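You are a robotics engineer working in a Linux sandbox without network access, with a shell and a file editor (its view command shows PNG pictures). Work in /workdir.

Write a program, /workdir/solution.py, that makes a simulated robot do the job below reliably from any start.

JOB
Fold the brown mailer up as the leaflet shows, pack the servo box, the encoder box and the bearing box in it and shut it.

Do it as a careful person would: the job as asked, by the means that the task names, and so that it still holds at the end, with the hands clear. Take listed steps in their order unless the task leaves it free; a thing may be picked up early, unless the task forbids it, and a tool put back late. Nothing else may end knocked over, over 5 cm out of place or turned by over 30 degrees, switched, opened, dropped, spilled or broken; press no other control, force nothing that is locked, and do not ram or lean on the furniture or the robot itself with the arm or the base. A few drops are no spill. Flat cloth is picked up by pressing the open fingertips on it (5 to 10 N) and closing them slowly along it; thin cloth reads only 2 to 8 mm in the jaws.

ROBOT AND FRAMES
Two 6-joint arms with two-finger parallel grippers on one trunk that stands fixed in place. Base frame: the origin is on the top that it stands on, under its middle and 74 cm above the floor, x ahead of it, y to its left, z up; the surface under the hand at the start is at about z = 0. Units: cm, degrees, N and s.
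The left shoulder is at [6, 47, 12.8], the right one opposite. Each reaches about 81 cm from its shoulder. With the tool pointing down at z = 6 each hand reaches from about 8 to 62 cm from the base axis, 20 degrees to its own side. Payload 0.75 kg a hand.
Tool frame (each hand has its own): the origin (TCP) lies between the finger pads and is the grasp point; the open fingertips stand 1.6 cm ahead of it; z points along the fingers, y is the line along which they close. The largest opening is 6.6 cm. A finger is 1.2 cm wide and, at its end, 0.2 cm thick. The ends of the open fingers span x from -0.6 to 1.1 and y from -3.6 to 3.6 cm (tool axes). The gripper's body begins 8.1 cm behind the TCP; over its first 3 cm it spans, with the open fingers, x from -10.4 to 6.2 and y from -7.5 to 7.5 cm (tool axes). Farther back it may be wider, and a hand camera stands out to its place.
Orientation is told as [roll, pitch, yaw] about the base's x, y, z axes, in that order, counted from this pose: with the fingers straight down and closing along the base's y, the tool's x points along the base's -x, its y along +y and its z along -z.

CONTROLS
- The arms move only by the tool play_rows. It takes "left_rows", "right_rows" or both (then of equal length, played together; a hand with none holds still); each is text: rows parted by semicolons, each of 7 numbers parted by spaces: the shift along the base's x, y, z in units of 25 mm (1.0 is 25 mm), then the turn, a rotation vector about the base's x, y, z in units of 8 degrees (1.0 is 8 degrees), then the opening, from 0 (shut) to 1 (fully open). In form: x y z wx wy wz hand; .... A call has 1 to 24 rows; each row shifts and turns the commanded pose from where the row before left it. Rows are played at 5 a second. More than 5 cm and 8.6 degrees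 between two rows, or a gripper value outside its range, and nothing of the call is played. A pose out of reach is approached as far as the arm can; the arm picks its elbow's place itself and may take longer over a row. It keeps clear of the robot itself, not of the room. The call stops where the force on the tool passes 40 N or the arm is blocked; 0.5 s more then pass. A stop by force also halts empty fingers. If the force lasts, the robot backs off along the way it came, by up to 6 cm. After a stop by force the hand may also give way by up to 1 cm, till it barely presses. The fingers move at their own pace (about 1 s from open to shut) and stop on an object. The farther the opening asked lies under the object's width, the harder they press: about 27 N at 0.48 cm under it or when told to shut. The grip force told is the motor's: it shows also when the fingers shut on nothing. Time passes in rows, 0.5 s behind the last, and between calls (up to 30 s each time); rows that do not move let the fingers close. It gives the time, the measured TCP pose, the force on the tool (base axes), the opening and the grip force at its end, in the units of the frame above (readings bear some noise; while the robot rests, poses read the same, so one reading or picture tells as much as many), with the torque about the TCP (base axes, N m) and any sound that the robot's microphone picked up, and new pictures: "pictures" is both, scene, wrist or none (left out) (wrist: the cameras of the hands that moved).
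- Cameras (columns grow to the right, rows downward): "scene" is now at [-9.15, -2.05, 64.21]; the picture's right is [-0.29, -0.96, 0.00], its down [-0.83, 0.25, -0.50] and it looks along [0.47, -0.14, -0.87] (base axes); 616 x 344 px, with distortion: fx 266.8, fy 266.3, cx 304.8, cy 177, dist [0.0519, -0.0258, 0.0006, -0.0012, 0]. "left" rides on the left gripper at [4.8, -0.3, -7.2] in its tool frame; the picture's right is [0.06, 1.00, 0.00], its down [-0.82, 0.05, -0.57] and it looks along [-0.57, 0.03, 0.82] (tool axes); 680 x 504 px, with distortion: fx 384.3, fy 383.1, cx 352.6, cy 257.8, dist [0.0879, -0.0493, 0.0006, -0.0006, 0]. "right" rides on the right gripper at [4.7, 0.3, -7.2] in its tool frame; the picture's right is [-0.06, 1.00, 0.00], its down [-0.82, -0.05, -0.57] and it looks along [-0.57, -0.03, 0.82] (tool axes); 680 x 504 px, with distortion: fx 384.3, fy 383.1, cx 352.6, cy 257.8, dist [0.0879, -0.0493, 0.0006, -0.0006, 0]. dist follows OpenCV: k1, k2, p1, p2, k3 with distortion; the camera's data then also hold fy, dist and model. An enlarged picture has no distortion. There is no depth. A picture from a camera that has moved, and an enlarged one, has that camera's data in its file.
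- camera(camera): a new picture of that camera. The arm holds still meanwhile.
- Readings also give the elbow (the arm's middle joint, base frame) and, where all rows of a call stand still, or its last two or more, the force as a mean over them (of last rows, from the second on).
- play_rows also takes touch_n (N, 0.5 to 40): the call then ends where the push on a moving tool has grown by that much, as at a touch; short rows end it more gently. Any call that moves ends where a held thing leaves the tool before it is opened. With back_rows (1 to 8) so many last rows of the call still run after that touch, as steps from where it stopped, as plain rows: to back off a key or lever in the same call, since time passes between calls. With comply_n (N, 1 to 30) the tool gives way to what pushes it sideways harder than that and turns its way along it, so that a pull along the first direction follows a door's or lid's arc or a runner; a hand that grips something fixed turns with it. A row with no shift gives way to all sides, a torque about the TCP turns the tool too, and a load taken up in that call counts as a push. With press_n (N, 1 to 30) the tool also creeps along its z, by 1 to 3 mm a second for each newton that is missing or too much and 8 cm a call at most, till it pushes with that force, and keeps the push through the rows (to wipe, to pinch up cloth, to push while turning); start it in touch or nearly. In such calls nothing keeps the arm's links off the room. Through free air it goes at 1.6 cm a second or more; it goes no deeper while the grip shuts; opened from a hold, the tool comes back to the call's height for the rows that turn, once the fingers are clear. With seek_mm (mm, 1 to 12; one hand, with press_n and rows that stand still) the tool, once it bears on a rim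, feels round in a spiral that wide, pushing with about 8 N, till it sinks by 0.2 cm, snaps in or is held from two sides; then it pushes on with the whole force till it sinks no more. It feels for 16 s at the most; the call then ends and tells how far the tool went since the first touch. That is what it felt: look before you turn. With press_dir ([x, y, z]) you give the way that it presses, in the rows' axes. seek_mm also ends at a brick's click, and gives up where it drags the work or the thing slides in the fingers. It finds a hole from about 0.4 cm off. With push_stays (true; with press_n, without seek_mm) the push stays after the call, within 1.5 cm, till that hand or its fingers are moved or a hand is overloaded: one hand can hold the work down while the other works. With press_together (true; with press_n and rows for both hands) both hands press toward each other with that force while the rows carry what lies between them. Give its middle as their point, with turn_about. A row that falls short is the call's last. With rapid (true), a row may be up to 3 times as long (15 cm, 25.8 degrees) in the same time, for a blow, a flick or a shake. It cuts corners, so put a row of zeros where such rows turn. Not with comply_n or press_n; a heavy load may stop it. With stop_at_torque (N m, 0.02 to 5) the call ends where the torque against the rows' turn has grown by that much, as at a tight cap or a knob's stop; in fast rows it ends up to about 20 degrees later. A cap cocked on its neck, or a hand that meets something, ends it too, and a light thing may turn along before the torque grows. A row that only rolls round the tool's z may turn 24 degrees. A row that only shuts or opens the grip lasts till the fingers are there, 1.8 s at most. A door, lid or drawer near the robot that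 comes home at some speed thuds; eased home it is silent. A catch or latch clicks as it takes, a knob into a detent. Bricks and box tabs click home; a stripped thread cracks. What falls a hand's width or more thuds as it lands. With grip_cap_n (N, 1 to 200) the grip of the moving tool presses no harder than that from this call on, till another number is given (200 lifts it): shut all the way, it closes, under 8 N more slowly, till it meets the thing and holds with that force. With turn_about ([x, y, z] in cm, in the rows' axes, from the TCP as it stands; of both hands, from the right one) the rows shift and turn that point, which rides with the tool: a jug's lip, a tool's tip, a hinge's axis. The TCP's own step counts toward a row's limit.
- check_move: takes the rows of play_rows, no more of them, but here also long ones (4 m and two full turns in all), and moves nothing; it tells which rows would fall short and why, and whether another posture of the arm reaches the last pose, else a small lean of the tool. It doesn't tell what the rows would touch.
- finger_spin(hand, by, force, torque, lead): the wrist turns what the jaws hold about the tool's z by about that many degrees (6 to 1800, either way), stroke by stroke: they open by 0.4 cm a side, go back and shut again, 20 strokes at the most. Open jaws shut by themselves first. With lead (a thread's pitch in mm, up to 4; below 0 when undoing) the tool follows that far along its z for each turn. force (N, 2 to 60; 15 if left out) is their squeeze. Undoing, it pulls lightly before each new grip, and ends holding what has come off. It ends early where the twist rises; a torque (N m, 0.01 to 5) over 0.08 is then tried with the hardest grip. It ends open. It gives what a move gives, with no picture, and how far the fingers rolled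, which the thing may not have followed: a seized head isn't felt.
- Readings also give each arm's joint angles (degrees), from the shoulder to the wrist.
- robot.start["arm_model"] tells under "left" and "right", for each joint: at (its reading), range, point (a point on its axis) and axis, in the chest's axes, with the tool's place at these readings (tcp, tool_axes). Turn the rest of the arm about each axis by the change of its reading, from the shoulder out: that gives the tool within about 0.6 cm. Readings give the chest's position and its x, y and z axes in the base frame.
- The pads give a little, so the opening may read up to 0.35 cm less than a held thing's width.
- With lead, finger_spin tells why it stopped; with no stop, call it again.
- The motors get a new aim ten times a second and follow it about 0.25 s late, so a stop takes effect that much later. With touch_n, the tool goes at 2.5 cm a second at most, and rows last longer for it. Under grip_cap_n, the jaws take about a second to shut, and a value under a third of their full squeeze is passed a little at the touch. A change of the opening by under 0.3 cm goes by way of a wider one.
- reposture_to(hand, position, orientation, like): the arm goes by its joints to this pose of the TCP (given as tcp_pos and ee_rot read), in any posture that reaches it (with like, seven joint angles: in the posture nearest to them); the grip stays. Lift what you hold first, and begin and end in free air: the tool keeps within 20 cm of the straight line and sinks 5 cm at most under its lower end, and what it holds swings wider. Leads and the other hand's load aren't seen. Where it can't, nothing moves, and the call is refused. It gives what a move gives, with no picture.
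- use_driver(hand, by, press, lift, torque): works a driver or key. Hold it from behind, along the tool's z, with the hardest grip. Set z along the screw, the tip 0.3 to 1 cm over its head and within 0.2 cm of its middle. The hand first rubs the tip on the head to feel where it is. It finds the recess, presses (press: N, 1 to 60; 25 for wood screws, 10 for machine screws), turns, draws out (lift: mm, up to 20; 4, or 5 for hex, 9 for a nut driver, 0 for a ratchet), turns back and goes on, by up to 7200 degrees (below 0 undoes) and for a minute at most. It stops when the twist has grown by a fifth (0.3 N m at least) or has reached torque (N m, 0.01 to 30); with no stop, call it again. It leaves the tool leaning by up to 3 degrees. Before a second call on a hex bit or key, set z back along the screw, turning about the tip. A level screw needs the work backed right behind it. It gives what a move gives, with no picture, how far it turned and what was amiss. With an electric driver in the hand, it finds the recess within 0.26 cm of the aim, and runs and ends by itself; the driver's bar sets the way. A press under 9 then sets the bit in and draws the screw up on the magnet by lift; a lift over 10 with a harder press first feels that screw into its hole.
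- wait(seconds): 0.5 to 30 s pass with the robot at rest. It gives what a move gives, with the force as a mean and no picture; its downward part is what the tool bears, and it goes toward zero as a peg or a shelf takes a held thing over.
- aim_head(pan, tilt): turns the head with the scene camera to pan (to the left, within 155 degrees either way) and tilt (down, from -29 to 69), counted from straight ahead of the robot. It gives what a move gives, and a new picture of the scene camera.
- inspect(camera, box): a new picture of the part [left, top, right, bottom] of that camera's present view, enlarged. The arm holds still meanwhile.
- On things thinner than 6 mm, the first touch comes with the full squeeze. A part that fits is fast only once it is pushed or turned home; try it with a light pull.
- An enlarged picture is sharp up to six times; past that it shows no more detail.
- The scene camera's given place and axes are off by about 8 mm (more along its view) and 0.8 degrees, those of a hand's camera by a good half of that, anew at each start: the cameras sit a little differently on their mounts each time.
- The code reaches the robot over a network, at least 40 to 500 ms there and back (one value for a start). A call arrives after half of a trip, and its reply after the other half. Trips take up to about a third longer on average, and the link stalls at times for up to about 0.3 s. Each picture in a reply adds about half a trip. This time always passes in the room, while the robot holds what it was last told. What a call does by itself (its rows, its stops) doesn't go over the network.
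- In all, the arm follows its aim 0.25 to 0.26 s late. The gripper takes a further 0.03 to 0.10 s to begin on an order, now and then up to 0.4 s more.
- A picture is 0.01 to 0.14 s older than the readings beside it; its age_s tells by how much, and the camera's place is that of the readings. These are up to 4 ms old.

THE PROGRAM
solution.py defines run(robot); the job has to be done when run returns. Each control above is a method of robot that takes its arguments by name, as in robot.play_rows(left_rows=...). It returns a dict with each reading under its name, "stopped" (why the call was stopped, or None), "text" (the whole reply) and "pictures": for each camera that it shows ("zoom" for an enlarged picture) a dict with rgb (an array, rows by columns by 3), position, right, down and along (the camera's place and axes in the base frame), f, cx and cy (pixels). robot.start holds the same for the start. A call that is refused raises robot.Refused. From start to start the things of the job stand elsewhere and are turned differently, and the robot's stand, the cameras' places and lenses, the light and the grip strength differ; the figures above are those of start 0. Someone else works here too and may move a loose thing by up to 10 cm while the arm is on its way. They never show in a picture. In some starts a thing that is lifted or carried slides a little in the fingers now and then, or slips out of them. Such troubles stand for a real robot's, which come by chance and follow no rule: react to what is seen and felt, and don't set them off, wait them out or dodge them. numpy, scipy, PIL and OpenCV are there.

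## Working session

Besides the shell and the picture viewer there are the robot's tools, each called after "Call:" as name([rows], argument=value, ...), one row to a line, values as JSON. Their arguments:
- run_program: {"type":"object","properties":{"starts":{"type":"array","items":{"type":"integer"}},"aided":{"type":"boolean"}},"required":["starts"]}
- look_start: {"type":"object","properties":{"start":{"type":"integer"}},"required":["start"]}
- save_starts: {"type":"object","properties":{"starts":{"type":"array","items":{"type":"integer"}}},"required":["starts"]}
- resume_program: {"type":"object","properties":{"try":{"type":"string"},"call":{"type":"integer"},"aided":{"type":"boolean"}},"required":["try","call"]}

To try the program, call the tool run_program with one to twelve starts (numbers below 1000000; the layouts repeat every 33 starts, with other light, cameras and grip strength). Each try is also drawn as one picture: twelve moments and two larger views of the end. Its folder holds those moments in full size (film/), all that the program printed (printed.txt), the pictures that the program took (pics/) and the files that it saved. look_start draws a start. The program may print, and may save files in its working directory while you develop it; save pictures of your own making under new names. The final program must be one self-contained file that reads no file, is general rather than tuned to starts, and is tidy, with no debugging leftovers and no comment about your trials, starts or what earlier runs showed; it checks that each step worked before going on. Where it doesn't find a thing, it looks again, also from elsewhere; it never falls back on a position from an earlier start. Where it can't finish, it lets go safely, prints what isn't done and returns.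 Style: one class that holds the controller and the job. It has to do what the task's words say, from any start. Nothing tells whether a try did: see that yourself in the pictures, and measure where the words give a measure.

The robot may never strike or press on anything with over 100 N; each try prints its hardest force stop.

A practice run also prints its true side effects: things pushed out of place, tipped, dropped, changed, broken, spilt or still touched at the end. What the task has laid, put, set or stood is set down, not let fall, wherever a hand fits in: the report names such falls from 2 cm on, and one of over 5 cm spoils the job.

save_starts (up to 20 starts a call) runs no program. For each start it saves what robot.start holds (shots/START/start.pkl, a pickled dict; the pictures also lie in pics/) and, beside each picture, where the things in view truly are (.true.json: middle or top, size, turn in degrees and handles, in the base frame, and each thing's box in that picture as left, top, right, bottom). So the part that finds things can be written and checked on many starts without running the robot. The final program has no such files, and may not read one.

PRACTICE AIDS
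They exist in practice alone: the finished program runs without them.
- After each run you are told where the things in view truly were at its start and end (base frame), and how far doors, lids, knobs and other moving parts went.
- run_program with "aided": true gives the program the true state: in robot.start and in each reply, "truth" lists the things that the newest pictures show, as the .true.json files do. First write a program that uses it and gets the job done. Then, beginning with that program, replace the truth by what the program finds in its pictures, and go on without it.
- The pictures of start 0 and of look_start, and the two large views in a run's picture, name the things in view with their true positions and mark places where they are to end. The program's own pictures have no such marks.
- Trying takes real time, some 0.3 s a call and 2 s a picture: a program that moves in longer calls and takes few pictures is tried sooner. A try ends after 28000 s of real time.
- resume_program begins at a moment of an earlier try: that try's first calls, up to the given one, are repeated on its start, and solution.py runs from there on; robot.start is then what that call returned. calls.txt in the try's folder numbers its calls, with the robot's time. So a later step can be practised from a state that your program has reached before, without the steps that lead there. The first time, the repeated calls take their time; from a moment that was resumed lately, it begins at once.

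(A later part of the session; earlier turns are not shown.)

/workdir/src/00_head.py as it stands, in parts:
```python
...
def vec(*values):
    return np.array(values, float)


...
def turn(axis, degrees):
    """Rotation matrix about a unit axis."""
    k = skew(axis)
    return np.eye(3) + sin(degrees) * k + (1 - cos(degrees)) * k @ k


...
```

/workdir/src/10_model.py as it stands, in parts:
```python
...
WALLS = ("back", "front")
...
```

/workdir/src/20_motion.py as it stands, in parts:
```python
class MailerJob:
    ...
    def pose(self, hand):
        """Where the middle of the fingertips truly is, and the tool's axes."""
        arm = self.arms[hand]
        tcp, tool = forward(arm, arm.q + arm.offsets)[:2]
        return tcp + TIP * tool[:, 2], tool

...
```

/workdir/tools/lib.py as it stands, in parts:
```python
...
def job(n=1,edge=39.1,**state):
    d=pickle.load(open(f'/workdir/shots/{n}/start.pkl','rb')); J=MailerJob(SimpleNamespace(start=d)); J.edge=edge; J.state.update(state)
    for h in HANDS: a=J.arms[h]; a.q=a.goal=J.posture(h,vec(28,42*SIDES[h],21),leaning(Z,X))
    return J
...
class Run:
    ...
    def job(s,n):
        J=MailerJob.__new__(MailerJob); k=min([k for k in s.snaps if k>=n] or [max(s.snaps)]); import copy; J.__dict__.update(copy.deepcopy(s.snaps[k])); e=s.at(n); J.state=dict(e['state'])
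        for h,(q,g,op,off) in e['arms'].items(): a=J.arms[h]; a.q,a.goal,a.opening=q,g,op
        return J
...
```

```bash
cd /workdir && cat tools/tr.py | head -30; python3 tools/tr.py 069_start67 all | sed -n 1,200p | cut -c1-220 | grep -n -A8 -B12 "^32[0-9]\|^ *32[0-9]" | head -60; cat tools/lib.py
```

```text
"""tr.py RUN [all]: the unusual lines of each start's trace"""
import sys,glob,re
for f in sorted(glob.glob(f'/workdir/runs/{sys.argv[1]}*/trace.txt')):
    print('--',f.split('/')[-2]); last=None
    for l in open(f):
        l=re.sub(r' real=\d+','',l.rstrip()); l=re.sub(r'; the commanded.*|: the force on the tool.*','',l); w=l.split()
        if len(w)<2: print(l); continue
        key=re.sub(r' t=\d+','',' '.join(w[1:]))
        head=' t=' in l
        if head and key not in('move the mailer','slide the blank','clear the boxes away'):
            if key==last: print(l[:60],'AGAIN')
            last=key
        elif head or w[1]=='==' or 'HEARD click' in l: pass
        elif len(sys.argv)>2 and w[1] not in('act','ensure','pin','measure') or re.search(r'STOP|TROUBLE|SHORT|REFUSED|CRASH|END|sup |err|TILT|HEARD|calibrated|\([+-]\d\d\)|\([+-][1-9]\.',l) or not l.startswith('#'): print(l[:190])
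import sys,glob,pickle,json,time,numpy as np,cv2
sys.path.insert(0,'/workdir/tools')
from vis import grid,load
exec(''.join(open(f).read() for f in sorted(glob.glob('/workdir/src/*.py'))))
np.set_printoptions(precision=2,suppress=True,linewidth=200)
def true_state(truth,state):
    state=dict(state)
    for t in truth:
        if t['name']=='brown mailer': state.update(x=t['centre'][0],y=t['centre'][1],yaw=t['yaw']-90)
        elif 'now' in t:
            n=t['name'][13:].replace('lid wing','wing').replace('wall top','top').replace(' wall','').replace('tuck flap','tuck')
            state[n.replace('left','R').replace('right','left').replace('R','right')]=t['now']
    return state
def draw(J,view,rgb,state,reach=4):
    m=J.match(view,state,reach); im=np.ascontiguousarray(rgb.copy()); rots,shifts=stacked_poses(state)
    P=turned(rots[RIM_PANEL],RIM_PLACE)+shifts[RIM_PANEL]
    for u in J.project(view,P)[::2]:
        if abs(u).max()<3000: cv2.circle(im,(int(u[0]+.5),int(u[1]+.5)),0,(90,90,255),-1)
    if m:
        for u,w in zip(m.pixels,m.weight): cv2.circle(im,(int(u[0]+.5),int(u[1]+.5)),1,(0,255,0) if w>.6 else (255,255,0),-1)
    return im
def job(n=1,edge=39.1,**state):
    d=pickle.load(open(f'/workdir/shots/{n}/start.pkl','rb')); J=MailerJob(SimpleNamespace(start=d)); J.edge=edge; J.state.update(state)
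    for h in HANDS: a=J.arms[h]; a.q=a.goal=J.posture(h,vec(28,42*SIDES[h],21),leaning(Z,X))
    return J
def judge(J,hand,poses,bend=1,skip=3.5,states=None):
    """worst: limit margin, |q4|, reach, fold, card clearance (beyond skip from the tip), table, mast, other hand, biggest joint step per cm"""
    arm,other=J.arms[hand],J.arms[OTHER[hand]]; C,R=arm_spheres(other,other.q,other.opening); out=[]; q=None
    lows,highs=(np.array([np.r_[pick(p.outline,axis=0),0] for p in PANELS.values()])[:,None] for pick in (np.min,np.max))
    for i,(tip,tool,op) in enumerate(poses):
        if q is None:
            try: q=J.posture(hand,tip,tool,bend)
            except RuntimeError: return None
        q0=q; q,e=inverse(arm,tip-TIP*tool[:,2],tool,q)
        if e>.3: return None
        rots,shifts=stacked_poses({**J.state,**(states[i] if states else {})}); c,r=arm_spheres(arm,q,op); far=((c-tip)@tool[:,2]<-skip)|(np.linalg.norm(c-tip,axis=1)>12)
        loc=(c-shifts[:,None])@rots; card=np.linalg.norm(loc-np.clip(loc,lows,highs),axis=2).min(0)-.15-r
        tab=np.hypot(np.maximum(c[:,0]-J.edge,0),np.maximum(c[:,2],0))-r
        out.append((np.minimum(q-arm.limits[:,0],arm.limits[:,1]-q).min(),abs(q[4]),-np.linalg.norm(forward(arm,q)[2][4]-arm.points[1]),-q[2],card[far].min(),tab[far].min(),(np.hypot(c[:,0],c[:,1])-r).min(),(cdist(c,C)-R-r[:,None]).min(),-np.abs(q-q0).max()))
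    o=np.array(out).min(0); return dict(zip('lim q4 reach fold card table mast hand step'.split(),np.round(o*[1,1,-1,-1,1,1,1,1,-1],1)))
def merit(j): return -99 if j is None else min(j['lim']/8,(j['q4']-12)/5,(57-j['reach'])/2,(166-j['fold'])/4,j['card']*1.5,j['table']*1.5,(j['mast']-3)/1.5,j['hand']/1.5)
def fmt(j): return 'None' if j is None else ' '.join('%s=%g'%kv for kv in j.items())
class Run:
    def __init__(s,run):
        s.dir=sorted(glob.glob(f'/workdir/runs/{run}*' if run[-1]!='/' else f'/workdir/runs/{run[:-1]}'))[0]; s.log=pickle.load(open(s.dir+'/log.pkl','rb')); s.snaps=pickle.load(open(s.dir+'/snaps.pkl','rb'))
    def at(s,n): return next(e for e in s.log if e['n']==n)
    def next_state(s,n): return next((e for e in s.log if e['n']>n and not e['pictures']),s.log[-1])['state']
    def job(s,n):
        J=MailerJob.__new__(MailerJob); k=min([k for k in s.snaps if k>=n] or [max(s.snaps)]); import copy; J.__dict__.update(copy.deepcopy(s.snaps[k])); e=s.at(n); J.state=dict(e['state'])
        for h,(q,g,op,off) in e['arms'].items(): a=J.arms[h]; a.q,a.goal,a.opening=q,g,op
        return J
    def view(s,J,e):
        (k,p),=e['pictures'].items(); p=dict(p,rgb=cv2.imdecode(p['rgb'],1)[...,::-1].copy()); v=J.view(e['args'].get('camera','scene'),p)
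        return v,(p['rgb'] if p.get('dist') is None else cv2.undistort(p['rgb'],v.lens,vec(*p['dist'])))
```

```bash
cd /workdir && python3 tools/cl.py 069_start68 340 400
```

```text
340 fold_ear/fold  r[1.4 -21.1 11.1] miss[-0.1 -0.3 -0.0] F[4 2 -9] op0.0  
341 go/peer  r[4.6 -21.4 13.8] miss[0.1 -0.2 0.1] F[-14 -2 -0] op6.6  
342 look/peer camera  
343 look/look_at inspect  
344 go/square_wa  r[-11.3 -19.2 6.9] miss[-0.2 -0.1 -0.1] F[9 3 -10] op0.0  
345 square_wa/attempt  r[-10.9 -9.5 4.9] miss[0.1 -0.1 -0.1] F[-5 -8 6] op0.0  
346 square_wa/attempt  r[-7.9 -9.5 4.9] miss[-0.5 0.0 -0.1] F[-15 -14 12] op0.0 back=92  
347 square_wa/attempt wait l[0.1 4.0 0.5] miss[0.8 -1.1 -0.6] F[-1 5 25] op0.0 r[-8.0 -9.4 4.9] miss[-0.4 0.0 -0.1] F[-11 -11 9] op0.0  
348 square_wa/attempt  r[-10.7 -9.4 5.0] miss[-0.1 0.0 0.0] F[7 7 -10] op0.0  
349 square_wa/attempt  r[-10.9 -19.2 6.8] miss[-0.1 -0.1 -0.2] F[8 6 -10] op0.0  
350 back_out/stand_by 1 l[0.1 4.1 0.5] miss[0.7 -0.8 -0.6] F[-1 4 5] op0.0  
351 back_out/stand_by  l[-0.0 4.5 0.9] miss[-0.4 0.7 -1.1] F[0 2 -9] op0.0 y=2.9  
352 back_out/stand_by  l[1.2 7.0 10.1] miss[-0.3 0.4 -0.4] F[-1 0 -8] op0.0  
353 go/stand_by  l[-1.2 39.3 20.8] miss[-0.4 0.0 -0.2] F[10 -4 3] op0.0  
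354 go/shift  r[7.2 -4.6 12.0] miss[0.1 0.2 0.2] F[-2 -3 3] op4.5  
355 shift/square_wa  r[7.0 -4.9 8.6] miss[-0.1 -0.0 0.3] F[1 1 5] op4.5  
356 shift/square_wa  r[6.3 -4.8 3.9] miss[-0.1 0.1 0.1] F[2 2 6] op4.5  
357 shift/square_wa  r[6.3 -5.0 3.9] miss[0.1 -0.1 0.1] F[-12 -11 1] op0.2 front=89  
358 look/look_at inspect  
359 shift/square_wa  r[6.2 -4.9 4.0] miss[-0.0 -0.0 0.1] F[-15 -10 1] op0.2 x=34.5 y=1.0  
360 shift/square_wa  r[6.4 -4.9 4.1] miss[0.2 -0.0 0.2] F[-3 -3 3] op4.0  
361 shift/square_wa  r[8.3 -5.0 12.0] miss[0.1 -0.1 0.1] F[-16 -13 -5] op4.0  
362 go/stand_by  r[-8.5 -42.5 21.2] miss[0.3 0.1 0.2] F[10 2 3] op4.0  
363 go/peer  r[4.4 -21.9 13.8] miss[0.2 -0.2 0.1] F[-13 -1 0] op6.6  
364 look/peer camera  
365 look/look_at inspect  
366 go/press  l[0.3 3.6 12.4] miss[-0.4 -0.4 -0.0] F[-11 15 -4] op0.0  
367 press/pin  l[0.6 3.9 1.8] miss[-0.1 -0.1 -0.1] F[1 -2 6] op0.0  
368 press/pin  l[0.6 3.9 0.9] miss[-0.1 -0.0 -0.1] F[1 -3 6] op0.0  
369 press/pin 6 l[0.5 4.1 0.5] miss[0.0 -0.1 -0.5] F[10 -15 -1] op0.0  
370 press/pin 13.0 l[0.6 4.1 0.5] miss[0.3 -0.5 -0.5] F[7 -9 11] op0.0  
371 press/pin 20.0 l[0.5 4.2 0.5] miss[0.6 -0.9 -0.6] F[3 -6 22] op0.0  
372 look/look_at inspect  
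373 go/hook_side  r[8.5 -27.3 8.0] miss[-0.1 -0.1 -0.0] F[-18 -0 2] op0.0  
374 hook_side/roll_side  r[7.7 -26.7 -2.6] miss[-0.2 0.0 -0.0] F[2 -1 4] op0.0  
375 hook_side/roll_side  r[4.8 -24.4 0.1] miss[0.1 0.0 0.1] F[16 2 -10] op0.0 Rtop=3 Rinner=2 Router=6  
376 hook_side/roll_side  r[1.2 -13.4 10.1] miss[0.1 -0.2 -0.1] F[-10 -6 4] op0.0 yaw=2 Rtop=5 Rinner=4 Router=78  
377 roll_side/attempt  r[1.0 -12.8 12.5] miss[0.0 -0.1 -0.1] F[2 -2 -10] op0.0 Router=82  
378 roll_side/attempt  r[1.5 -8.7 8.1] miss[0.6 0.0 2.2] F[-13 -17 17] op5.3 RfrontE=110 Rtop=66 Rinner=12 Router=91 RbackE=110  
379 roll_side/attempt  r[1.5 -9.3 7.5] miss[0.7 0.1 3.4] F[4 4 38] op3.7 Rtop=83 Rinner=9  
380 roll_side/attempt  r[1.6 -9.1 7.6] miss[0.0 0.0 0.0] F[-6 -9 -1] op4.7 RfrontE=100 back=90 RbackE=100 STOP 
381 back_out/let_go  r[0.7 -9.2 16.3] miss[-0.4 0.5 -0.3] F[2 1 -8] op3.9 Rtop=43 Rinner=2  
382 back_out/let_go 1 l[0.5 4.0 0.5] miss[0.0 -0.1 0.0] F[-3 4 5] op0.0  
383 back_out/let_go  l[0.4 4.4 1.0] miss[-0.3 0.4 -1.0] F[0 0 -8] op0.0  
384 back_out/let_go  l[1.0 6.1 10.7] miss[-0.0 0.1 -0.1] F[-1 -0 -9] op0.0  
385 go/stand_by  l[-4.8 41.1 20.4] miss[0.1 -0.1 -0.6] F[10 -4 4] op0.0 RfrontE=92 Router=49 RbackE=92  
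386 go/stand_by  r[-7.4 -42.6 20.6] miss[0.5 0.2 -0.4] F[10 3 4] op3.9  
387 go/peer  r[4.8 -22.8 14.6] miss[0.2 -0.2 -0.1] F[-14 -1 1] op6.6  
388 look/peer camera  
389 look/look_at inspect  
390 go/press  l[0.3 4.3 12.3] miss[-0.5 0.3 -0.1] F[-11 15 -4] op0.0  
391 press/pin  l[0.7 3.8 1.8] miss[0.0 -0.2 -0.1] F[1 -2 5] op0.0  
392 press/pin  l[0.8 3.9 0.8] miss[0.1 -0.1 -0.2] F[2 -4 5] op0.0  
393 press/pin 6 l[0.7 4.1 0.5] miss[0.1 -0.2 -0.5] F[11 -16 -1] op0.0  
394 press/pin 13.0 l[0.7 4.1 0.5] miss[0.4 -0.6 -0.5] F[7 -10 10] op0.0  
395 press/pin 20.0 l[0.7 4.0 0.5] miss[0.7 -1.0 -0.5] F[3 -5 22] op0.0  
396 look/look_at inspect  
397 go/hook_side  r[3.6 -21.8 6.8] miss[0.2 0.1 -0.3] F[1 -1 4] op0.0  
398 hook_side/roll_side  r[0.8 -13.3 10.2] miss[0.1 -0.1 0.0] F[-10 -5 4] op0.0 Rtop=53 Router=60  
399 roll_side/attempt  r[0.6 -12.8 12.6] miss[-0.0 -0.1 -0.0] F[4 -1 -8] op0.0 Rtop=47  
400 roll_side/attempt  r[0.8 -8.3 8.2] miss[0.3 0.4 2.3] F[-12 -14 18] op5.2 RfrontE=103 Rtop=100 Rinner=9 RbackE=106  
```

```bash
cd /workdir && cat /tmp/rolls.py; ls runs | tail -40 | tr '\n' ' '; python3 tools/tr.py 069_start67 all | cut -c1-200 | sed -n 1,70p
```

```text
exec(open('/workdir/tools/lib.py').read())
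for r in sys.argv[1:]:
    R=Run(r); L=R.log
    for i,e in enumerate(L):
        if e['who'][:2]==['go','roll_side'] and L[i+1]['who'][0]=='roll_side':
            h='left' if 'left_rows' in e['args'] else 'right'; T=e['true']; s='%s %s #%d f%.1f b%.1f ears %.0f %.0f lid %.0f:'%(r[9:],h[0],e['n'],T['front'],T['back'],T[h+' front ear'],T[h+' back ear'],T['lid'])
            for x in L[i+5:i+16]:
                if x['who'][0] not in('roll_side','rub_down'): break
                t=x['true']; s+=' %.0f/%.0f%s'%(t[h+' top'],t[h+' inner'],'C' if x.get('heard') else '')
                if x is L[i+5] or x is L[i+6]: s+='(f%.0f b%.0f)'%(t['front'],t['back'])
            print(s)
061_start1 062_start1 063_start10 063_start11 063_start18 063_start3 063_start4 063_start7 064_start0 064_start12 064_start13 064_start14 064_start16 064_start18 064_start2 064_start4 064_start5 064_start6 064_start7 065_start0 065_start34 065_start36 065_start39 065_start40 065_start41 065_start42 065_start43 065_start44 065_start48 065_start50 065_start52 066_start36 067_start36 068_start36 069_start67 069_start68 069_start70 069_start71 069_start78 069_start84 -- 069_start67
#55 calibrated True edge 38.9 [-0.   0.1  0.7] [-0.2  0.1  0.  -0.5  0.4  0.2] [ 1.3  0.6 -0.3 -3.4 -0.4  0.9]
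#65 DROP ('go', 'move_one') 4 13 [35.61, 30.25, 7.4]
#66 STOP ['go', 'move_one'] in row 4 (left hand): the held thing left the tool
#66 TROUBLE the box has slipped from the fingers ['move_one', 'go', 'play']
#86    encoder box scene err [-0.4  0.1] -2.0 like 0.58
#87    encoder box scene err [-0.4  0. ] 0.0 like 0.59
#104    encoder box scene err [-0.4  0.1] -2.0 like 0.58
#105    encoder box scene err [-0.3  0. ] 1.0 like 0.59
#114    has_moved x=19.6 y=-4.0 yaw=1
#126    attempt x=34.6 y=-17.1 yaw=0
#144    has_moved x=34.7 y=-17.6 yaw=1
#154    measure_b x=35.0 y=-17.9 yaw=4 back=52 LbackE=3(-4) RbackE=1
#164    has_moved x=35.0 y=-17.9 yaw=4
#175    attempt x=29.0 y=-15.3 yaw=-3
#182    has_moved x=29.0 y=-15.2 yaw=-3
#189    has_moved x=28.9 y=-15.3 yaw=-3 back=139
#205    measure_b x=29.1 y=-15.2 yaw=-4 back=83(-5) LbackE=-27 RbackE=-34
#218    has_moved x=29.0 y=-15.8 yaw=-4
#223    has_moved x=28.3 y=-16.0 yaw=-6 front=140(+5)
#244    measure_f x=28.0 y=-16.2 yaw=-7 front=94 LfrontE=-34 RfrontE=-34
#253    shift x=28.1 y=-15.4 yaw=-7
#258    attempt x=31.1 y=-2.5 yaw=-3
#265    has_moved x=31.1 y=-2.5 yaw=-3
#268    measure_e x=31.1 y=-2.5 yaw=-3 back=84 front=91 LbackE=-27 LfrontE=-34
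#299    measure_e x=31.2 y=-2.3 yaw=-3 back=81 front=84 LbackE=89 LfrontE=86(-2)
#308    shift x=31.4 y=-2.8 yaw=-3
#313    attempt x=30.9 y=2.6 yaw=3
#320    has_moved x=31.0 y=2.5 yaw=3
#323    measure_e x=31.0 y=2.4 yaw=3 back=82 front=91 RbackE=-32 RfrontE=-34
#351    measure_e x=31.8 y=2.4 yaw=6 back=71 front=82 RbackE=93 RfrontE=80 Rwing!61
#365 TROUBLE the front wall is not between the fingers ['square_walls', 'shift']
#371    measure_e x=34.3 y=11.3 yaw=24 back=92 front=81 RbackE=91(-3) RfrontE=80 Rwing!61
#371 set the walls upright t=838 AGAIN
#371 TROUBLE the right hand cannot reach [43.  10.8 11.8] ['square_walls', 'shift', 'go', 'posture']
#376    measure_e x=34.3 y=11.2 yaw=24 back=92 front=82 RbackE=92(-2) RfrontE=78(-3) Rwing!61 sup 0.85
#376 set the walls upright t=875 AGAIN
#376 TROUBLE the right hand cannot reach [42.9 10.8 11.8] ['square_walls', 'shift', 'go', 'posture']
#382    measure_e x=34.3 y=11.3 yaw=24 back=92 front=81 RbackE=92(-3) RfrontE=78(-4) Rwing!61
#384 END x=34 y=11 yaw=24 tilt=0 LfrontE=88 front=81 Louter=0 RfrontE=81 Ltop=1 Linner=1 Rtop=0 Rinner=-0 Router=0 LbackE=91 back=92 RbackE=95 Lwing=0 lid=1 tuck=-0 Rwing=61 cpu=88 mem=266
```

```bash
cd /workdir && cat > /tmp/ears.py <<'E'
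exec(open('/workdir/tools/lib.py').read())
for r in sys.argv[1:]:
    R=Run(r+'/'); L=R.log; s=r[4:]+':'
    for i,e in enumerate(L):
        if e['who'][:2]==['go','fold_ear'] and L[i+1]['who'][0]=='fold_ear':
            h='left' if 'left_rows' in e['args'] else 'right'; T=e['true']
            j=i+1
            while j<len(L) and (L[j]['who'][0] in('fold_ear','overfold')): j+=1
            seg=L[i:j]
            w=max(WALLS,key=lambda w:abs(seg[-1]['true'][f'{h} {w} ear']-T[f'{h} {w} ear'])); n=f'{h} {w} ear'
            a=L[i+2]['true']
            s+='\n   %s %s #%d wall %.0f ear %.0f | approach: dx %.1f dyaw %.1f wall %.0f ear %.0f | max %.0f end %.0f dx %.1f dy %.1f dyaw %.1f wall %.0f wing %.0f'%(h[0],w[0],e['n'],T[w],T[n],a['x']-T['x'],a['yaw']-T['yaw'],a[w],a[n],max(x['true'][n] for x in seg),seg[-1]['true'][n],seg[-1]['true']['x']-T['x'],seg[-1]['true']['y']-T['y'],seg[-1]['true']['yaw']-T['yaw'],seg[-1]['true'][w],seg[-1]['true'][h+' wing'])
    print(s)
E
python3 /tmp/ears.py 069_start67 069_start68 069_start70 069_start71 069_start78 069_start84 065_start34 065_start36 065_start44 065_start0 065_start41 065_start42 065_start50 065_start52
```

```text
start67:
   l b #269 wall 84 ear -27 | approach: dx 0.0 dyaw 0.0 wall 95 ear -27 | max 152 end 91 dx 0.0 dy 0.0 dyaw 0.0 wall 82 wing 0
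   l f #282 wall 90 ear -34 | approach: dx 0.0 dyaw 0.0 wall 90 ear -34 | max 149 end 89 dx 0.1 dy 0.1 dyaw 0.0 wall 83 wing 0
   r b #324 wall 82 ear -33 | approach: dx 0.5 dyaw 2.0 wall 92 ear -48 | max 158 end 95 dx 0.8 dy 0.1 dyaw 3.0 wall 71 wing 61
   r f #337 wall 90 ear -34 | approach: dx 0.0 dyaw 0.0 wall 90 ear -29 | max 138 end 81 dx 0.0 dy 0.0 dyaw 0.0 wall 81 wing 61
start68:
   l b #262 wall 87 ear -28 | approach: dx 0.0 dyaw 0.0 wall 88 ear -22 | max 154 end 92 dx 0.1 dy 0.0 dyaw 0.0 wall 82 wing -1
   l f #276 wall 90 ear -39 | approach: dx 0.0 dyaw 0.0 wall 90 ear -39 | max 149 end 89 dx 0.0 dy 0.1 dyaw 0.0 wall 84 wing -1
   r b #315 wall 82 ear -35 | approach: dx 0.0 dyaw 0.0 wall 89 ear -23 | max 153 end 92 dx 0.1 dy -0.1 dyaw 0.0 wall 81 wing 0
   r f #328 wall 90 ear -39 | approach: dx 0.0 dyaw 0.0 wall 90 ear -39 | max 153 end 92 dx 0.0 dy 0.0 dyaw 0.0 wall 84 wing 0
start70:
   l b #297 wall 89 ear -29 | approach: dx 0.0 dyaw 0.0 wall 90 ear -22 | max 153 end 91 dx 0.0 dy 0.1 dyaw 1.0 wall 82 wing -1
   l f #310 wall 90 ear -38 | approach: dx 0.0 dyaw 0.0 wall 90 ear -38 | max 149 end 89 dx 0.1 dy 0.0 dyaw 0.0 wall 84 wing -1
   r b #349 wall 82 ear -34 | approach: dx 0.6 dyaw 3.0 wall 92 ear -50 | max 164 end 98 dx 0.8 dy 0.1 dyaw 4.0 wall 74 wing -10
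   r f #362 wall 90 ear -38 | approach: dx 0.0 dyaw 0.0 wall 92 ear -31 | max 141 end 74 dx 0.0 dy -0.1 dyaw 0.0 wall 86 wing -10
start71:
   l b #267 wall 86 ear -25 | approach: dx 0.0 dyaw 1.0 wall 91 ear -22 | max 152 end 91 dx 0.0 dy 0.1 dyaw 1.0 wall 81 wing -0
   l f #280 wall 90 ear -36 | approach: dx 0.0 dyaw 0.0 wall 90 ear -36 | max 147 end 88 dx 0.1 dy 0.0 dyaw 0.0 wall 83 wing -0
   r b #319 wall 81 ear -32 | approach: dx 0.0 dyaw 0.0 wall 92 ear -24 | max 152 end 91 dx 0.0 dy -0.1 dyaw 0.0 wall 82 wing 0
   r f #332 wall 90 ear -36 | approach: dx 0.0 dyaw 0.0 wall 90 ear -36 | max 154 end 92 dx 0.1 dy -0.1 dyaw 0.0 wall 84 wing 0
start78:
   l b #272 wall 87 ear -27 | approach: dx 0.0 dyaw 0.0 wall 89 ear -21 | max 149 end 88 dx 0.1 dy 0.1 dyaw 0.0 wall 82 wing 0
   l f #285 wall 89 ear -30 | approach: dx 0.0 dyaw 0.0 wall 89 ear -30 | max 151 end 90 dx 0.0 dy 0.0 dyaw 0.0 wall 82 wing 0
   r b #326 wall 82 ear -32 | approach: dx 0.2 dyaw 0.0 wall 92 ear -38 | max 155 end 93 dx 0.3 dy 0.1 dyaw 1.0 wall 79 wing 0
   r f #339 wall 90 ear -30 | approach: dx 0.0 dyaw 0.0 wall 90 ear -30 | max 141 end 84 dx 0.1 dy -0.1 dyaw 0.0 wall 82 wing 0
start84:
   l b #283 wall 86 ear -28 | approach: dx 0.0 dyaw 0.0 wall 92 ear -25 | max 152 end 91 dx 0.1 dy 0.1 dyaw 0.0 wall 82 wing 0
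   l f #296 wall 89 ear -36 | approach: dx 0.0 dyaw 0.0 wall 89 ear -36 | max 152 end 91 dx 0.0 dy 0.1 dyaw 0.0 wall 84 wing 0
   r b #338 wall 82 ear -33 | approach: dx 0.3 dyaw 2.0 wall 92 ear -47 | max 154 end 91 dx 0.5 dy 0.0 dyaw 3.0 wall 74 wing -9
   r f #351 wall 90 ear -36 | approach: dx 0.0 dyaw 0.0 wall 90 ear -34 | max 138 end 82 dx 0.0 dy -0.1 dyaw 0.0 wall 81 wing -9
start34:
   l b #254 wall 85 ear -29 | approach: dx 0.0 dyaw 0.0 wall 86 ear -25 | max 156 end 93 dx 0.3 dy 0.0 dyaw -1.0 wall 82 wing 0
   l f #267 wall 90 ear -32 | approach: dx 0.0 dyaw 0.0 wall 90 ear -32 | max 149 end 89 dx 0.0 dy 0.1 dyaw 0.0 wall 83 wing 0
   r b #309 wall 83 ear -34 | approach: dx 0.0 dyaw 0.0 wall 84 ear -28 | max 149 end 88 dx 0.0 dy 0.0 dyaw 0.0 wall 78 wing 0
   r f #322 wall 90 ear -32 | approach: dx 0.0 dyaw 0.0 wall 90 ear -32 | max 150 end 90 dx 0.0 dy -0.1 dyaw 0.0 wall 83 wing 0
start36:
   l b #292 wall 86 ear -29 | approach: dx 0.0 dyaw 0.0 wall 88 ear -27 | max 25 end 25 dx 1.9 dy -0.9 dyaw -9.0 wall 100 wing -11
   l b #326 wall 93 ear 4 | approach: dx 0.0 dyaw 0.0 wall 93 ear 4 | max 154 end 92 dx 0.2 dy 0.1 dyaw -1.0 wall 82 wing -4
   l f #337 wall 90 ear -37 | approach: dx 0.0 dyaw 0.0 wall 90 ear -37 | max 148 end 89 dx 0.1 dy 0.0 dyaw 0.0 wall 84 wing -4
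   r b #377 wall 82 ear -36 | approach: dx 0.0 dyaw 0.0 wall 84 ear -29 | max 152 end 91 dx 0.0 dy -0.1 dyaw 0.0 wall 81 wing 0
   r f #390 wall 90 ear -37 | approach: dx 0.0 dyaw 0.0 wall 90 ear -37 | max 149 end 89 dx 0.0 dy 0.0 dyaw 0.0 wall 84 wing 0
start44:
   l b #309 wall 90 ear -28 | approach: dx 0.1 dyaw 0.0 wall 90 ear -28 | max 151 end 90 dx 0.1 dy 0.0 dyaw 0.0 wall 83 wing 0
   l f #322 wall 89 ear -34 | approach: dx 0.0 dyaw 0.0 wall 89 ear -34 | max 149 end 89 dx 0.0 dy 0.1 dyaw 0.0 wall 83 wing 0
   r b #361 wall 83 ear -36 | approach: dx 0.0 dyaw 0.0 wall 84 ear -25 | max 150 end 90 dx 0.0 dy 0.0 dyaw 0.0 wall 84 wing -5
   r f #373 wall 90 ear -34 | approach: dx 0.0 dyaw 0.0 wall 90 ear -34 | max 147 end 88 dx 0.1 dy -0.1 dyaw 0.0 wall 82 wing -5
start0:
   l b #284 wall 87 ear -26 | approach: dx 0.0 dyaw 0.0 wall 87 ear -25 | max 154 end 92 dx 0.1 dy 0.1 dyaw 0.0 wall 81 wing -0
   l f #297 wall 90 ear -38 | approach: dx 0.0 dyaw 0.0 wall 90 ear -38 | max 149 end 89 dx 0.0 dy 0.0 dyaw 0.0 wall 84 wing -0
   r b #336 wall 82 ear -31 | approach: dx 0.0 dyaw 0.0 wall 82 ear -26 | max 153 end 92 dx 0.0 dy -0.1 dyaw 0.0 wall 81 wing 0
   r f #349 wall 90 ear -38 | approach: dx 0.0 dyaw 0.0 wall 90 ear -38 | max 149 end 88 dx 0.1 dy -0.1 dyaw 0.0 wall 84 wing 0
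start41:
   l b #276 wall 87 ear -29 | approach: dx 0.0 dyaw 0.0 wall 88 ear -28 | max 151 end 90 dx 0.0 dy 0.1 dyaw 0.0 wall 83 wing 0
   l f #289 wall 90 ear -38 | approach: dx 0.0 dyaw 0.0 wall 90 ear -38 | max 149 end 89 dx 0.1 dy 0.1 dyaw 0.0 wall 83 wing 0
   r b #328 wall 83 ear -36 | approach: dx 0.0 dyaw 0.0 wall 86 ear -30 | max 153 end 91 dx 0.1 dy -0.1 dyaw 0.0 wall 81 wing 0
   r f #341 wall 90 ear -37 | approach: dx 0.0 dyaw 0.0 wall 90 ear -37 | max 150 end 90 dx 0.0 dy 0.0 dyaw 0.0 wall 84 wing 0
start42:
   l b #254 wall 86 ear -28 | approach: dx 0.0 dyaw 0.0 wall 86 ear -27 | max 152 end 91 dx 0.0 dy 0.0 dyaw 0.0 wall 82 wing -0
   l f #267 wall 90 ear -38 | approach: dx 0.0 dyaw 0.0 wall 90 ear -38 | max 150 end 90 dx 0.0 dy 0.1 dyaw 0.0 wall 83 wing -0
   r b #306 wall 83 ear -34 | approach: dx 0.0 dyaw 0.0 wall 83 ear -30 | max 152 end 90 dx 0.1 dy -0.1 dyaw 0.0 wall 79 wing 0
   r f #319 wall 90 ear -38 | approach: dx 0.0 dyaw 0.0 wall 90 ear -38 | max 149 end 89 dx 0.0 dy 0.0 dyaw 0.0 wall 85 wing 0
start50:
   l b #268 wall 85 ear -25 | approach: dx 0.0 dyaw 0.0 wall 85 ear -22 | max 151 end 90 dx 0.0 dy 0.1 dyaw 0.0 wall 81 wing 0
   l f #281 wall 89 ear -39 | approach: dx 0.0 dyaw 0.0 wall 89 ear -39 | max 151 end 90 dx 0.0 dy 0.1 dyaw 0.0 wall 84 wing 0
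   r b #321 wall 81 ear -31 | approach: dx 0.0 dyaw 0.0 wall 82 ear -25 | max 155 end 93 dx 0.1 dy -0.1 dyaw 0.0 wall 78 wing 0
   r f #335 wall 90 ear -39 | approach: dx 0.0 dyaw 0.0 wall 90 ear -39 | max 147 end 88 dx 0.0 dy 0.0 dyaw 0.0 wall 85 wing 0
start52:
   l b #281 wall 89 ear -27 | approach: dx 0.0 dyaw 0.0 wall 89 ear -27 | max 151 end 91 dx 0.1 dy 0.0 dyaw 0.0 wall 81 wing -0
   l f #294 wall 90 ear -36 | approach: dx 0.0 dyaw 0.0 wall 90 ear -36 | max 149 end 89 dx 0.0 dy 0.1 dyaw 0.0 wall 83 wing -0
   r b #334 wall 82 ear -33 | approach: dx 0.0 dyaw 0.0 wall 82 ear -28 | max 150 end 90 dx 0.1 dy 0.0 dyaw 0.0 wall 82 wing 0
   r f #346 wall 90 ear -36 | approach: dx 0.0 dyaw 0.0 wall 90 ear -36 | max 147 end 88 dx 0.0 dy -0.1 dyaw 0.0 wall 84 wing 0
```

```bash
cd /workdir && cat > /tmp/rolls.py <<'E'
exec(open('/workdir/tools/lib.py').read())
for r in sys.argv[1:]:
    R=Run(r[5:]+'/'); L=R.log
    for i,e in enumerate(L):
        if e['who'][:2]==['go','hook_side'] and L[i+1]['who'][0]=='hook_side':
            h='left' if 'left_rows' in e['args'] else 'right'; T=e['true']; S=e['state']
            s='%s %s #%d f%.1f b%.1f ears %.0f %.0f err %.1f %.1f %.1f:'%(r[5:8]+r[14:],h[0],e['n'],T['front'],T['back'],T[h+' front ear'],T[h+' back ear'],S['x']-T['x'],S['y']-T['y'],S['yaw']-T['yaw'])
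            k=next(k for k in range(i,i+9) if L[k]['who'][0]=='roll_side')
            for x in L[k+1:k+8]:
                if x['who'][0] not in('roll_side','rub_down'): break
                t=x['true']; s+=' %.0f/%.0f%s'%(t[h+' top'],t[h+' inner'],'C' if x.get('heard') else '')
                if x is L[k+1] or x is L[k+2]: s+='(f%.0f b%.0f e%.0f,%.0f)'%(t['front'],t['back'],t[h+' front ear'],t[h+' back ear'])
            print(s)
E
python3 /tmp/rolls.py runs/069_* runs/065_* 2>&1 | cut -c1-190
```

```text
06968 r #373 f89.4 b90.9 ears 92 92 err -0.4 -0.2 -0.2: 66/12(f89 b90 e110,110) 83/9(f89 b90 e110,110) 82/8
06968 r #397 f89.0 b90.3 ears 92 92 err -0.3 -0.2 -0.0: 100/9(f89 b90 e103,106) 100/9(f89 b90 e105,108) 100/9
06970 r #407 f87.6 b89.6 ears 74 98 err 0.1 0.3 -0.2: 76/27(f83 b89 e95,111) 81/57(f84 b90 e93,98) 96/59 70/110 75/105 82/98C 82/98
06970 l #446 f87.8 b89.6 ears 89 90 err 0.2 0.3 0.2: 94/10(f88 b90 e90,90) 99/38(f88 b90 e90,90) 99/42 99/56 70/110 70/110 82/98C
06971 r #379 f89.2 b90.0 ears 92 91 err -0.1 0.2 0.0: 94/9(f89 b90 e92,91) 99/37(f89 b90 e91,91) 99/41 99/54 71/109 80/100C 84/96
06971 l #419 f89.2 b90.0 ears 88 90 err -0.1 0.1 -0.4: 92/11(f89 b90 e90,90) 100/36(f89 b90 e90,90) 99/53 70/110 80/101C 84/95 84/95
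06978 r #383 f89.4 b90.9 ears 84 93 err 0.3 -0.3 -0.2: 88/11(f88 b91 e90,93) 99/30(f88 b91 e90,93) 99/52 71/109 71/109 80/101C 80/100
06978 l #422 f88.9 b90.8 ears 90 88 err 0.2 -0.3 -0.2: 92/10(f89 b91 e90,90) 99/40(f89 b91 e90,90) 99/53 70/110 72/108 84/97C 84/96
06984 r #395 f87.6 b89.6 ears 82 91 err 0.0 -0.1 -0.5: 91/11(f86 b90 e90,91) 99/32(f86 b90 e90,90) 99/44 99/57 71/109 71/109 80/100C
06984 l #434 f89.0 b89.6 ears 90 90 err 0.0 -0.1 0.0: 94/9(f89 b90 e90,90) 100/34(f89 b90 e90,90) 100/52 71/109 75/106 86/94C 86/94
```

```bash
cd /workdir && ls runs/069_start68 runs/069_start68/film; cat > /tmp/a.py <<'E'
exec(open('/workdir/tools/lib.py').read())
for r,a,b in (('069_start68/',375,381),('069_start68/',398,403),('069_start71/',381,386),('069_start70/',409,414)):
    R=Run(r); J=R.job(a); print(r)
    for e in R.log:
        if a<=e['n']<=b:
            T={**e['state'],**e['true']}; q,g,op,off=e['arms']['right']; A=J.arms['right']; A.q,A.goal=q,g
            tip,tool=J.pose('right'); Rm=turn(Z,T['yaw']); c=vec(T['x'],T['y'],0)
            f1,f2=[(tip+s*op/2*tool[:,1]-c)@Rm for s in(1,-1)]
            print(e['n'],e['who'][0],f1.round(1),f2.round(1),'op %.1f'%op,'z',(tool[:,2]@Rm).round(2),{k:round(v,1) for k,v in e['true'].items() if 'right' in k and 'wing' not in k or k in('front','back','tilt')}.values())
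print(e['true'])
E
python3 /tmp/a.py; grep -n "^37[5-9]\|^38[01]" runs/069_start68/calls.txt | cut -c1-300
```

```text
runs/069_start68:
calls.txt
film
film.png
log.pkl
pics
printed.txt
snaps.pkl
solution.py
trace.txt

runs/069_start68/film:
00_0s.png
01_35s.png
02_87s.png
03_134s.png
04_171s.png
05_238s.png
06_394s.png
07_554s.png
08_689s.png
09_814s.png
10_1005s.png
11_1121s.png
069_start68/
375 hook_side [  4.8 -24.4   0.1] [  4.8 -24.4   0.1] op 0.0 z [-0.58  0.7  -0.43] dict_values([0, 89.4, 91.5, 2.7, 2.4, 5.6, 90.9, 91.7])
376 hook_side [  1.2 -13.4  10.1] [  1.2 -13.4  10.1] op 0.0 z [-0.01  0.97 -0.26] dict_values([0, 89.4, 91.4, 5.0, 4.4, 77.5, 90.8, 91.7])
377 roll_side [  1.  -12.8  12.5] [  1.  -12.8  12.5] op 0.0 z [-0.01  0.97 -0.25] dict_values([0, 89.4, 91.4, 3.8, 3.4, 81.6, 90.8, 91.7])
378 roll_side [ 1.5 -6.1  8.8] [  1.5 -11.2   7.4] op 5.3 z [ 0.03  0.26 -0.97] dict_values([0, 89.1, 110.4, 65.6, 11.7, 90.8, 90.5, 110.4])
379 roll_side [ 1.5 -7.4  7.5] [  1.5 -11.2   7.4] op 3.7 z [ 0.04  0.04 -1.  ] dict_values([0, 89.1, 110.2, 82.6, 8.8, 90.8, 90.5, 110.2])
380 roll_side [ 1.5 -6.7  7.7] [  1.6 -11.4   7.5] op 4.7 z [ 0.05  0.05 -1.  ] dict_values([0, 89.0, 99.5, 81.6, 8.1, 90.5, 90.4, 99.7])
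381 back_out [ 0.6 -7.2 16.4] [  0.7 -11.1  16.2] op 3.9 z [ 0.05  0.06 -1.  ] dict_values([0, 89.0, 99.5, 43.2, 1.5, 90.5, 90.5, 99.7])
069_start68/
398 hook_side [  0.8 -13.3  10.2] [  0.8 -13.3  10.2] op 0.0 z [-0.    0.97 -0.26] dict_values([0, 89.0, 91.5, 53.2, 2.5, 60.5, 90.3, 91.8])
399 roll_side [  0.6 -12.8  12.6] [  0.6 -12.8  12.6] op 0.0 z [-0.    0.97 -0.25] dict_values([0, 89.0, 91.5, 46.6, 1.9, 61.5, 90.3, 91.8])
400 roll_side [ 0.9 -5.8  8.9] [  0.8 -10.8   7.5] op 5.2 z [ 0.02  0.27 -0.96] dict_values([0, 89.0, 103.3, 100.1, 8.8, 59.6, 90.1, 106.4])
401 roll_side [ 0.9 -7.1  7.7] [  0.9 -10.7   7.5] op 3.6 z [ 0.04  0.05 -1.  ] dict_values([0, 88.9, 105.1, 100.2, 8.8, 59.8, 90.0, 108.5])
402 roll_side [ 0.9 -6.8  7.8] [  0.9 -10.8   7.6] op 4.0 z [ 0.04  0.05 -1.  ] dict_values([0, 88.9, 105.4, 100.2, 8.6, 59.7, 89.9, 108.9])
403 back_out [ 0.5 -7.5 16.5] [  0.5 -11.4  16.3] op 3.9 z [ 0.04  0.05 -1.  ] dict_values([0, 88.9, 105.4, 58.1, 1.5, 59.7, 89.9, 108.9])
069_start71/
381 hook_side [  5.2 -24.    0.3] [  5.2 -24.    0.3] op 0.0 z [-0.59  0.69 -0.42] dict_values([0, 91.6, 5.0, 2.5, 2.2, 89.2, 90.7, 90.0])
382 hook_side [  1.4 -12.9  10.3] [  1.4 -12.9  10.3] op 0.0 z [-0.01  0.97 -0.25] dict_values([0, 91.6, 76.9, 5.6, 4.7, 89.2, 90.7, 90.0])
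383 roll_side [  1.2 -12.3  12.6] [  1.2 -12.3  12.6] op 0.0 z [-0.02  0.97 -0.25] dict_values([0, 91.6, 81.0, 3.9, 3.4, 89.2, 90.7, 90.0])
384 roll_side [ 1.3 -5.7  6.7] [  1.4 -10.9   5.5] op 5.3 z [-0.    0.23 -0.97] dict_values([0, 91.6, 90.4, 93.8, 9.4, 89.2, 91.1, 90.0])
385 roll_side [ 1.2 -7.3  4.7] [  1.2 -10.9   4.7] op 3.7 z [ 0.01  0.01 -1.  ] dict_values([0, 91.4, 90.2, 99.3, 36.9, 89.2, 90.8, 90.0])
386 roll_side [ 1.1 -7.2  4.3] [  1.1 -10.9   4.3] op 3.7 z [ 0. -0. -1.] dict_values([0, 91.3, 90.3, 99.4, 40.6, 89.2, 90.7, 90.0])
069_start70/
409 hook_side [  5.3 -23.8   0.2] [  5.3 -23.8   0.2] op 0.0 z [-0.57  0.7  -0.42] dict_values([0, 87.6, 73.5, 5.9, 3.0, 2.7, 89.6, 98.0])
410 hook_side [  1.5 -12.7  10.2] [  1.5 -12.7  10.2] op 0.0 z [-0.01  0.97 -0.25] dict_values([0, 82.2, 87.3, 78.1, 4.9, 4.3, 89.6, 98.0])
411 roll_side [  1.4 -12.1  12.6] [  1.4 -12.1  12.6] op 0.0 z [-0.01  0.97 -0.25] dict_values([0, 82.2, 88.1, 82.3, 3.7, 3.2, 89.6, 98.0])
412 roll_side [ 1.8 -5.8  6.9] [  1.8 -10.8   5.6] op 5.2 z [ 0.    0.24 -0.97] dict_values([0, 82.6, 95.0, 90.8, 75.9, 26.6, 89.4, 110.7])
413 roll_side [ 1.9 -7.3  4.7] [  1.9 -10.9   4.7] op 3.6 z [ 0.02  0.01 -1.  ] dict_values([0, 83.8, 93.0, 90.5, 81.3, 57.2, 89.7, 98.0])
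414 roll_side [ 1.5 -7.4  1.7] [  1.5 -11.    1.7] op 3.6 z [-0.  0. -1.] dict_values([0, 85.7, 89.6, 89.8, 96.3, 59.3, 89.7, 91.7])
{'x': 24.0, 'y': -3.0, 'yaw': 0.0, 'tilt': 0, 'front': 88.5, 'right front ear': 89.6, 'right outer': 89.7, 'right top': 81.8, 'left inner': 97.3, 'left top': 82.1, 'left front ear': 89.6, 'left outer': 89.7, 'right inner': 97.6, 'back': 91.0, 'right back ear': 89.6, 'left back ear': 89.6, 'lid': 88.9, 'left wing': 92.3, 'tuck': 90.7, 'right wing': 91.9}
375:375 835.9 s play_rows
376:376 838.9 s play_rows
377:377 843.6 s play_rows
378:378 845.0 s play_rows
379:379 850.6 s play_rows
380:380 852.5 s play_rows
381:381 853.5 s play_rows
```

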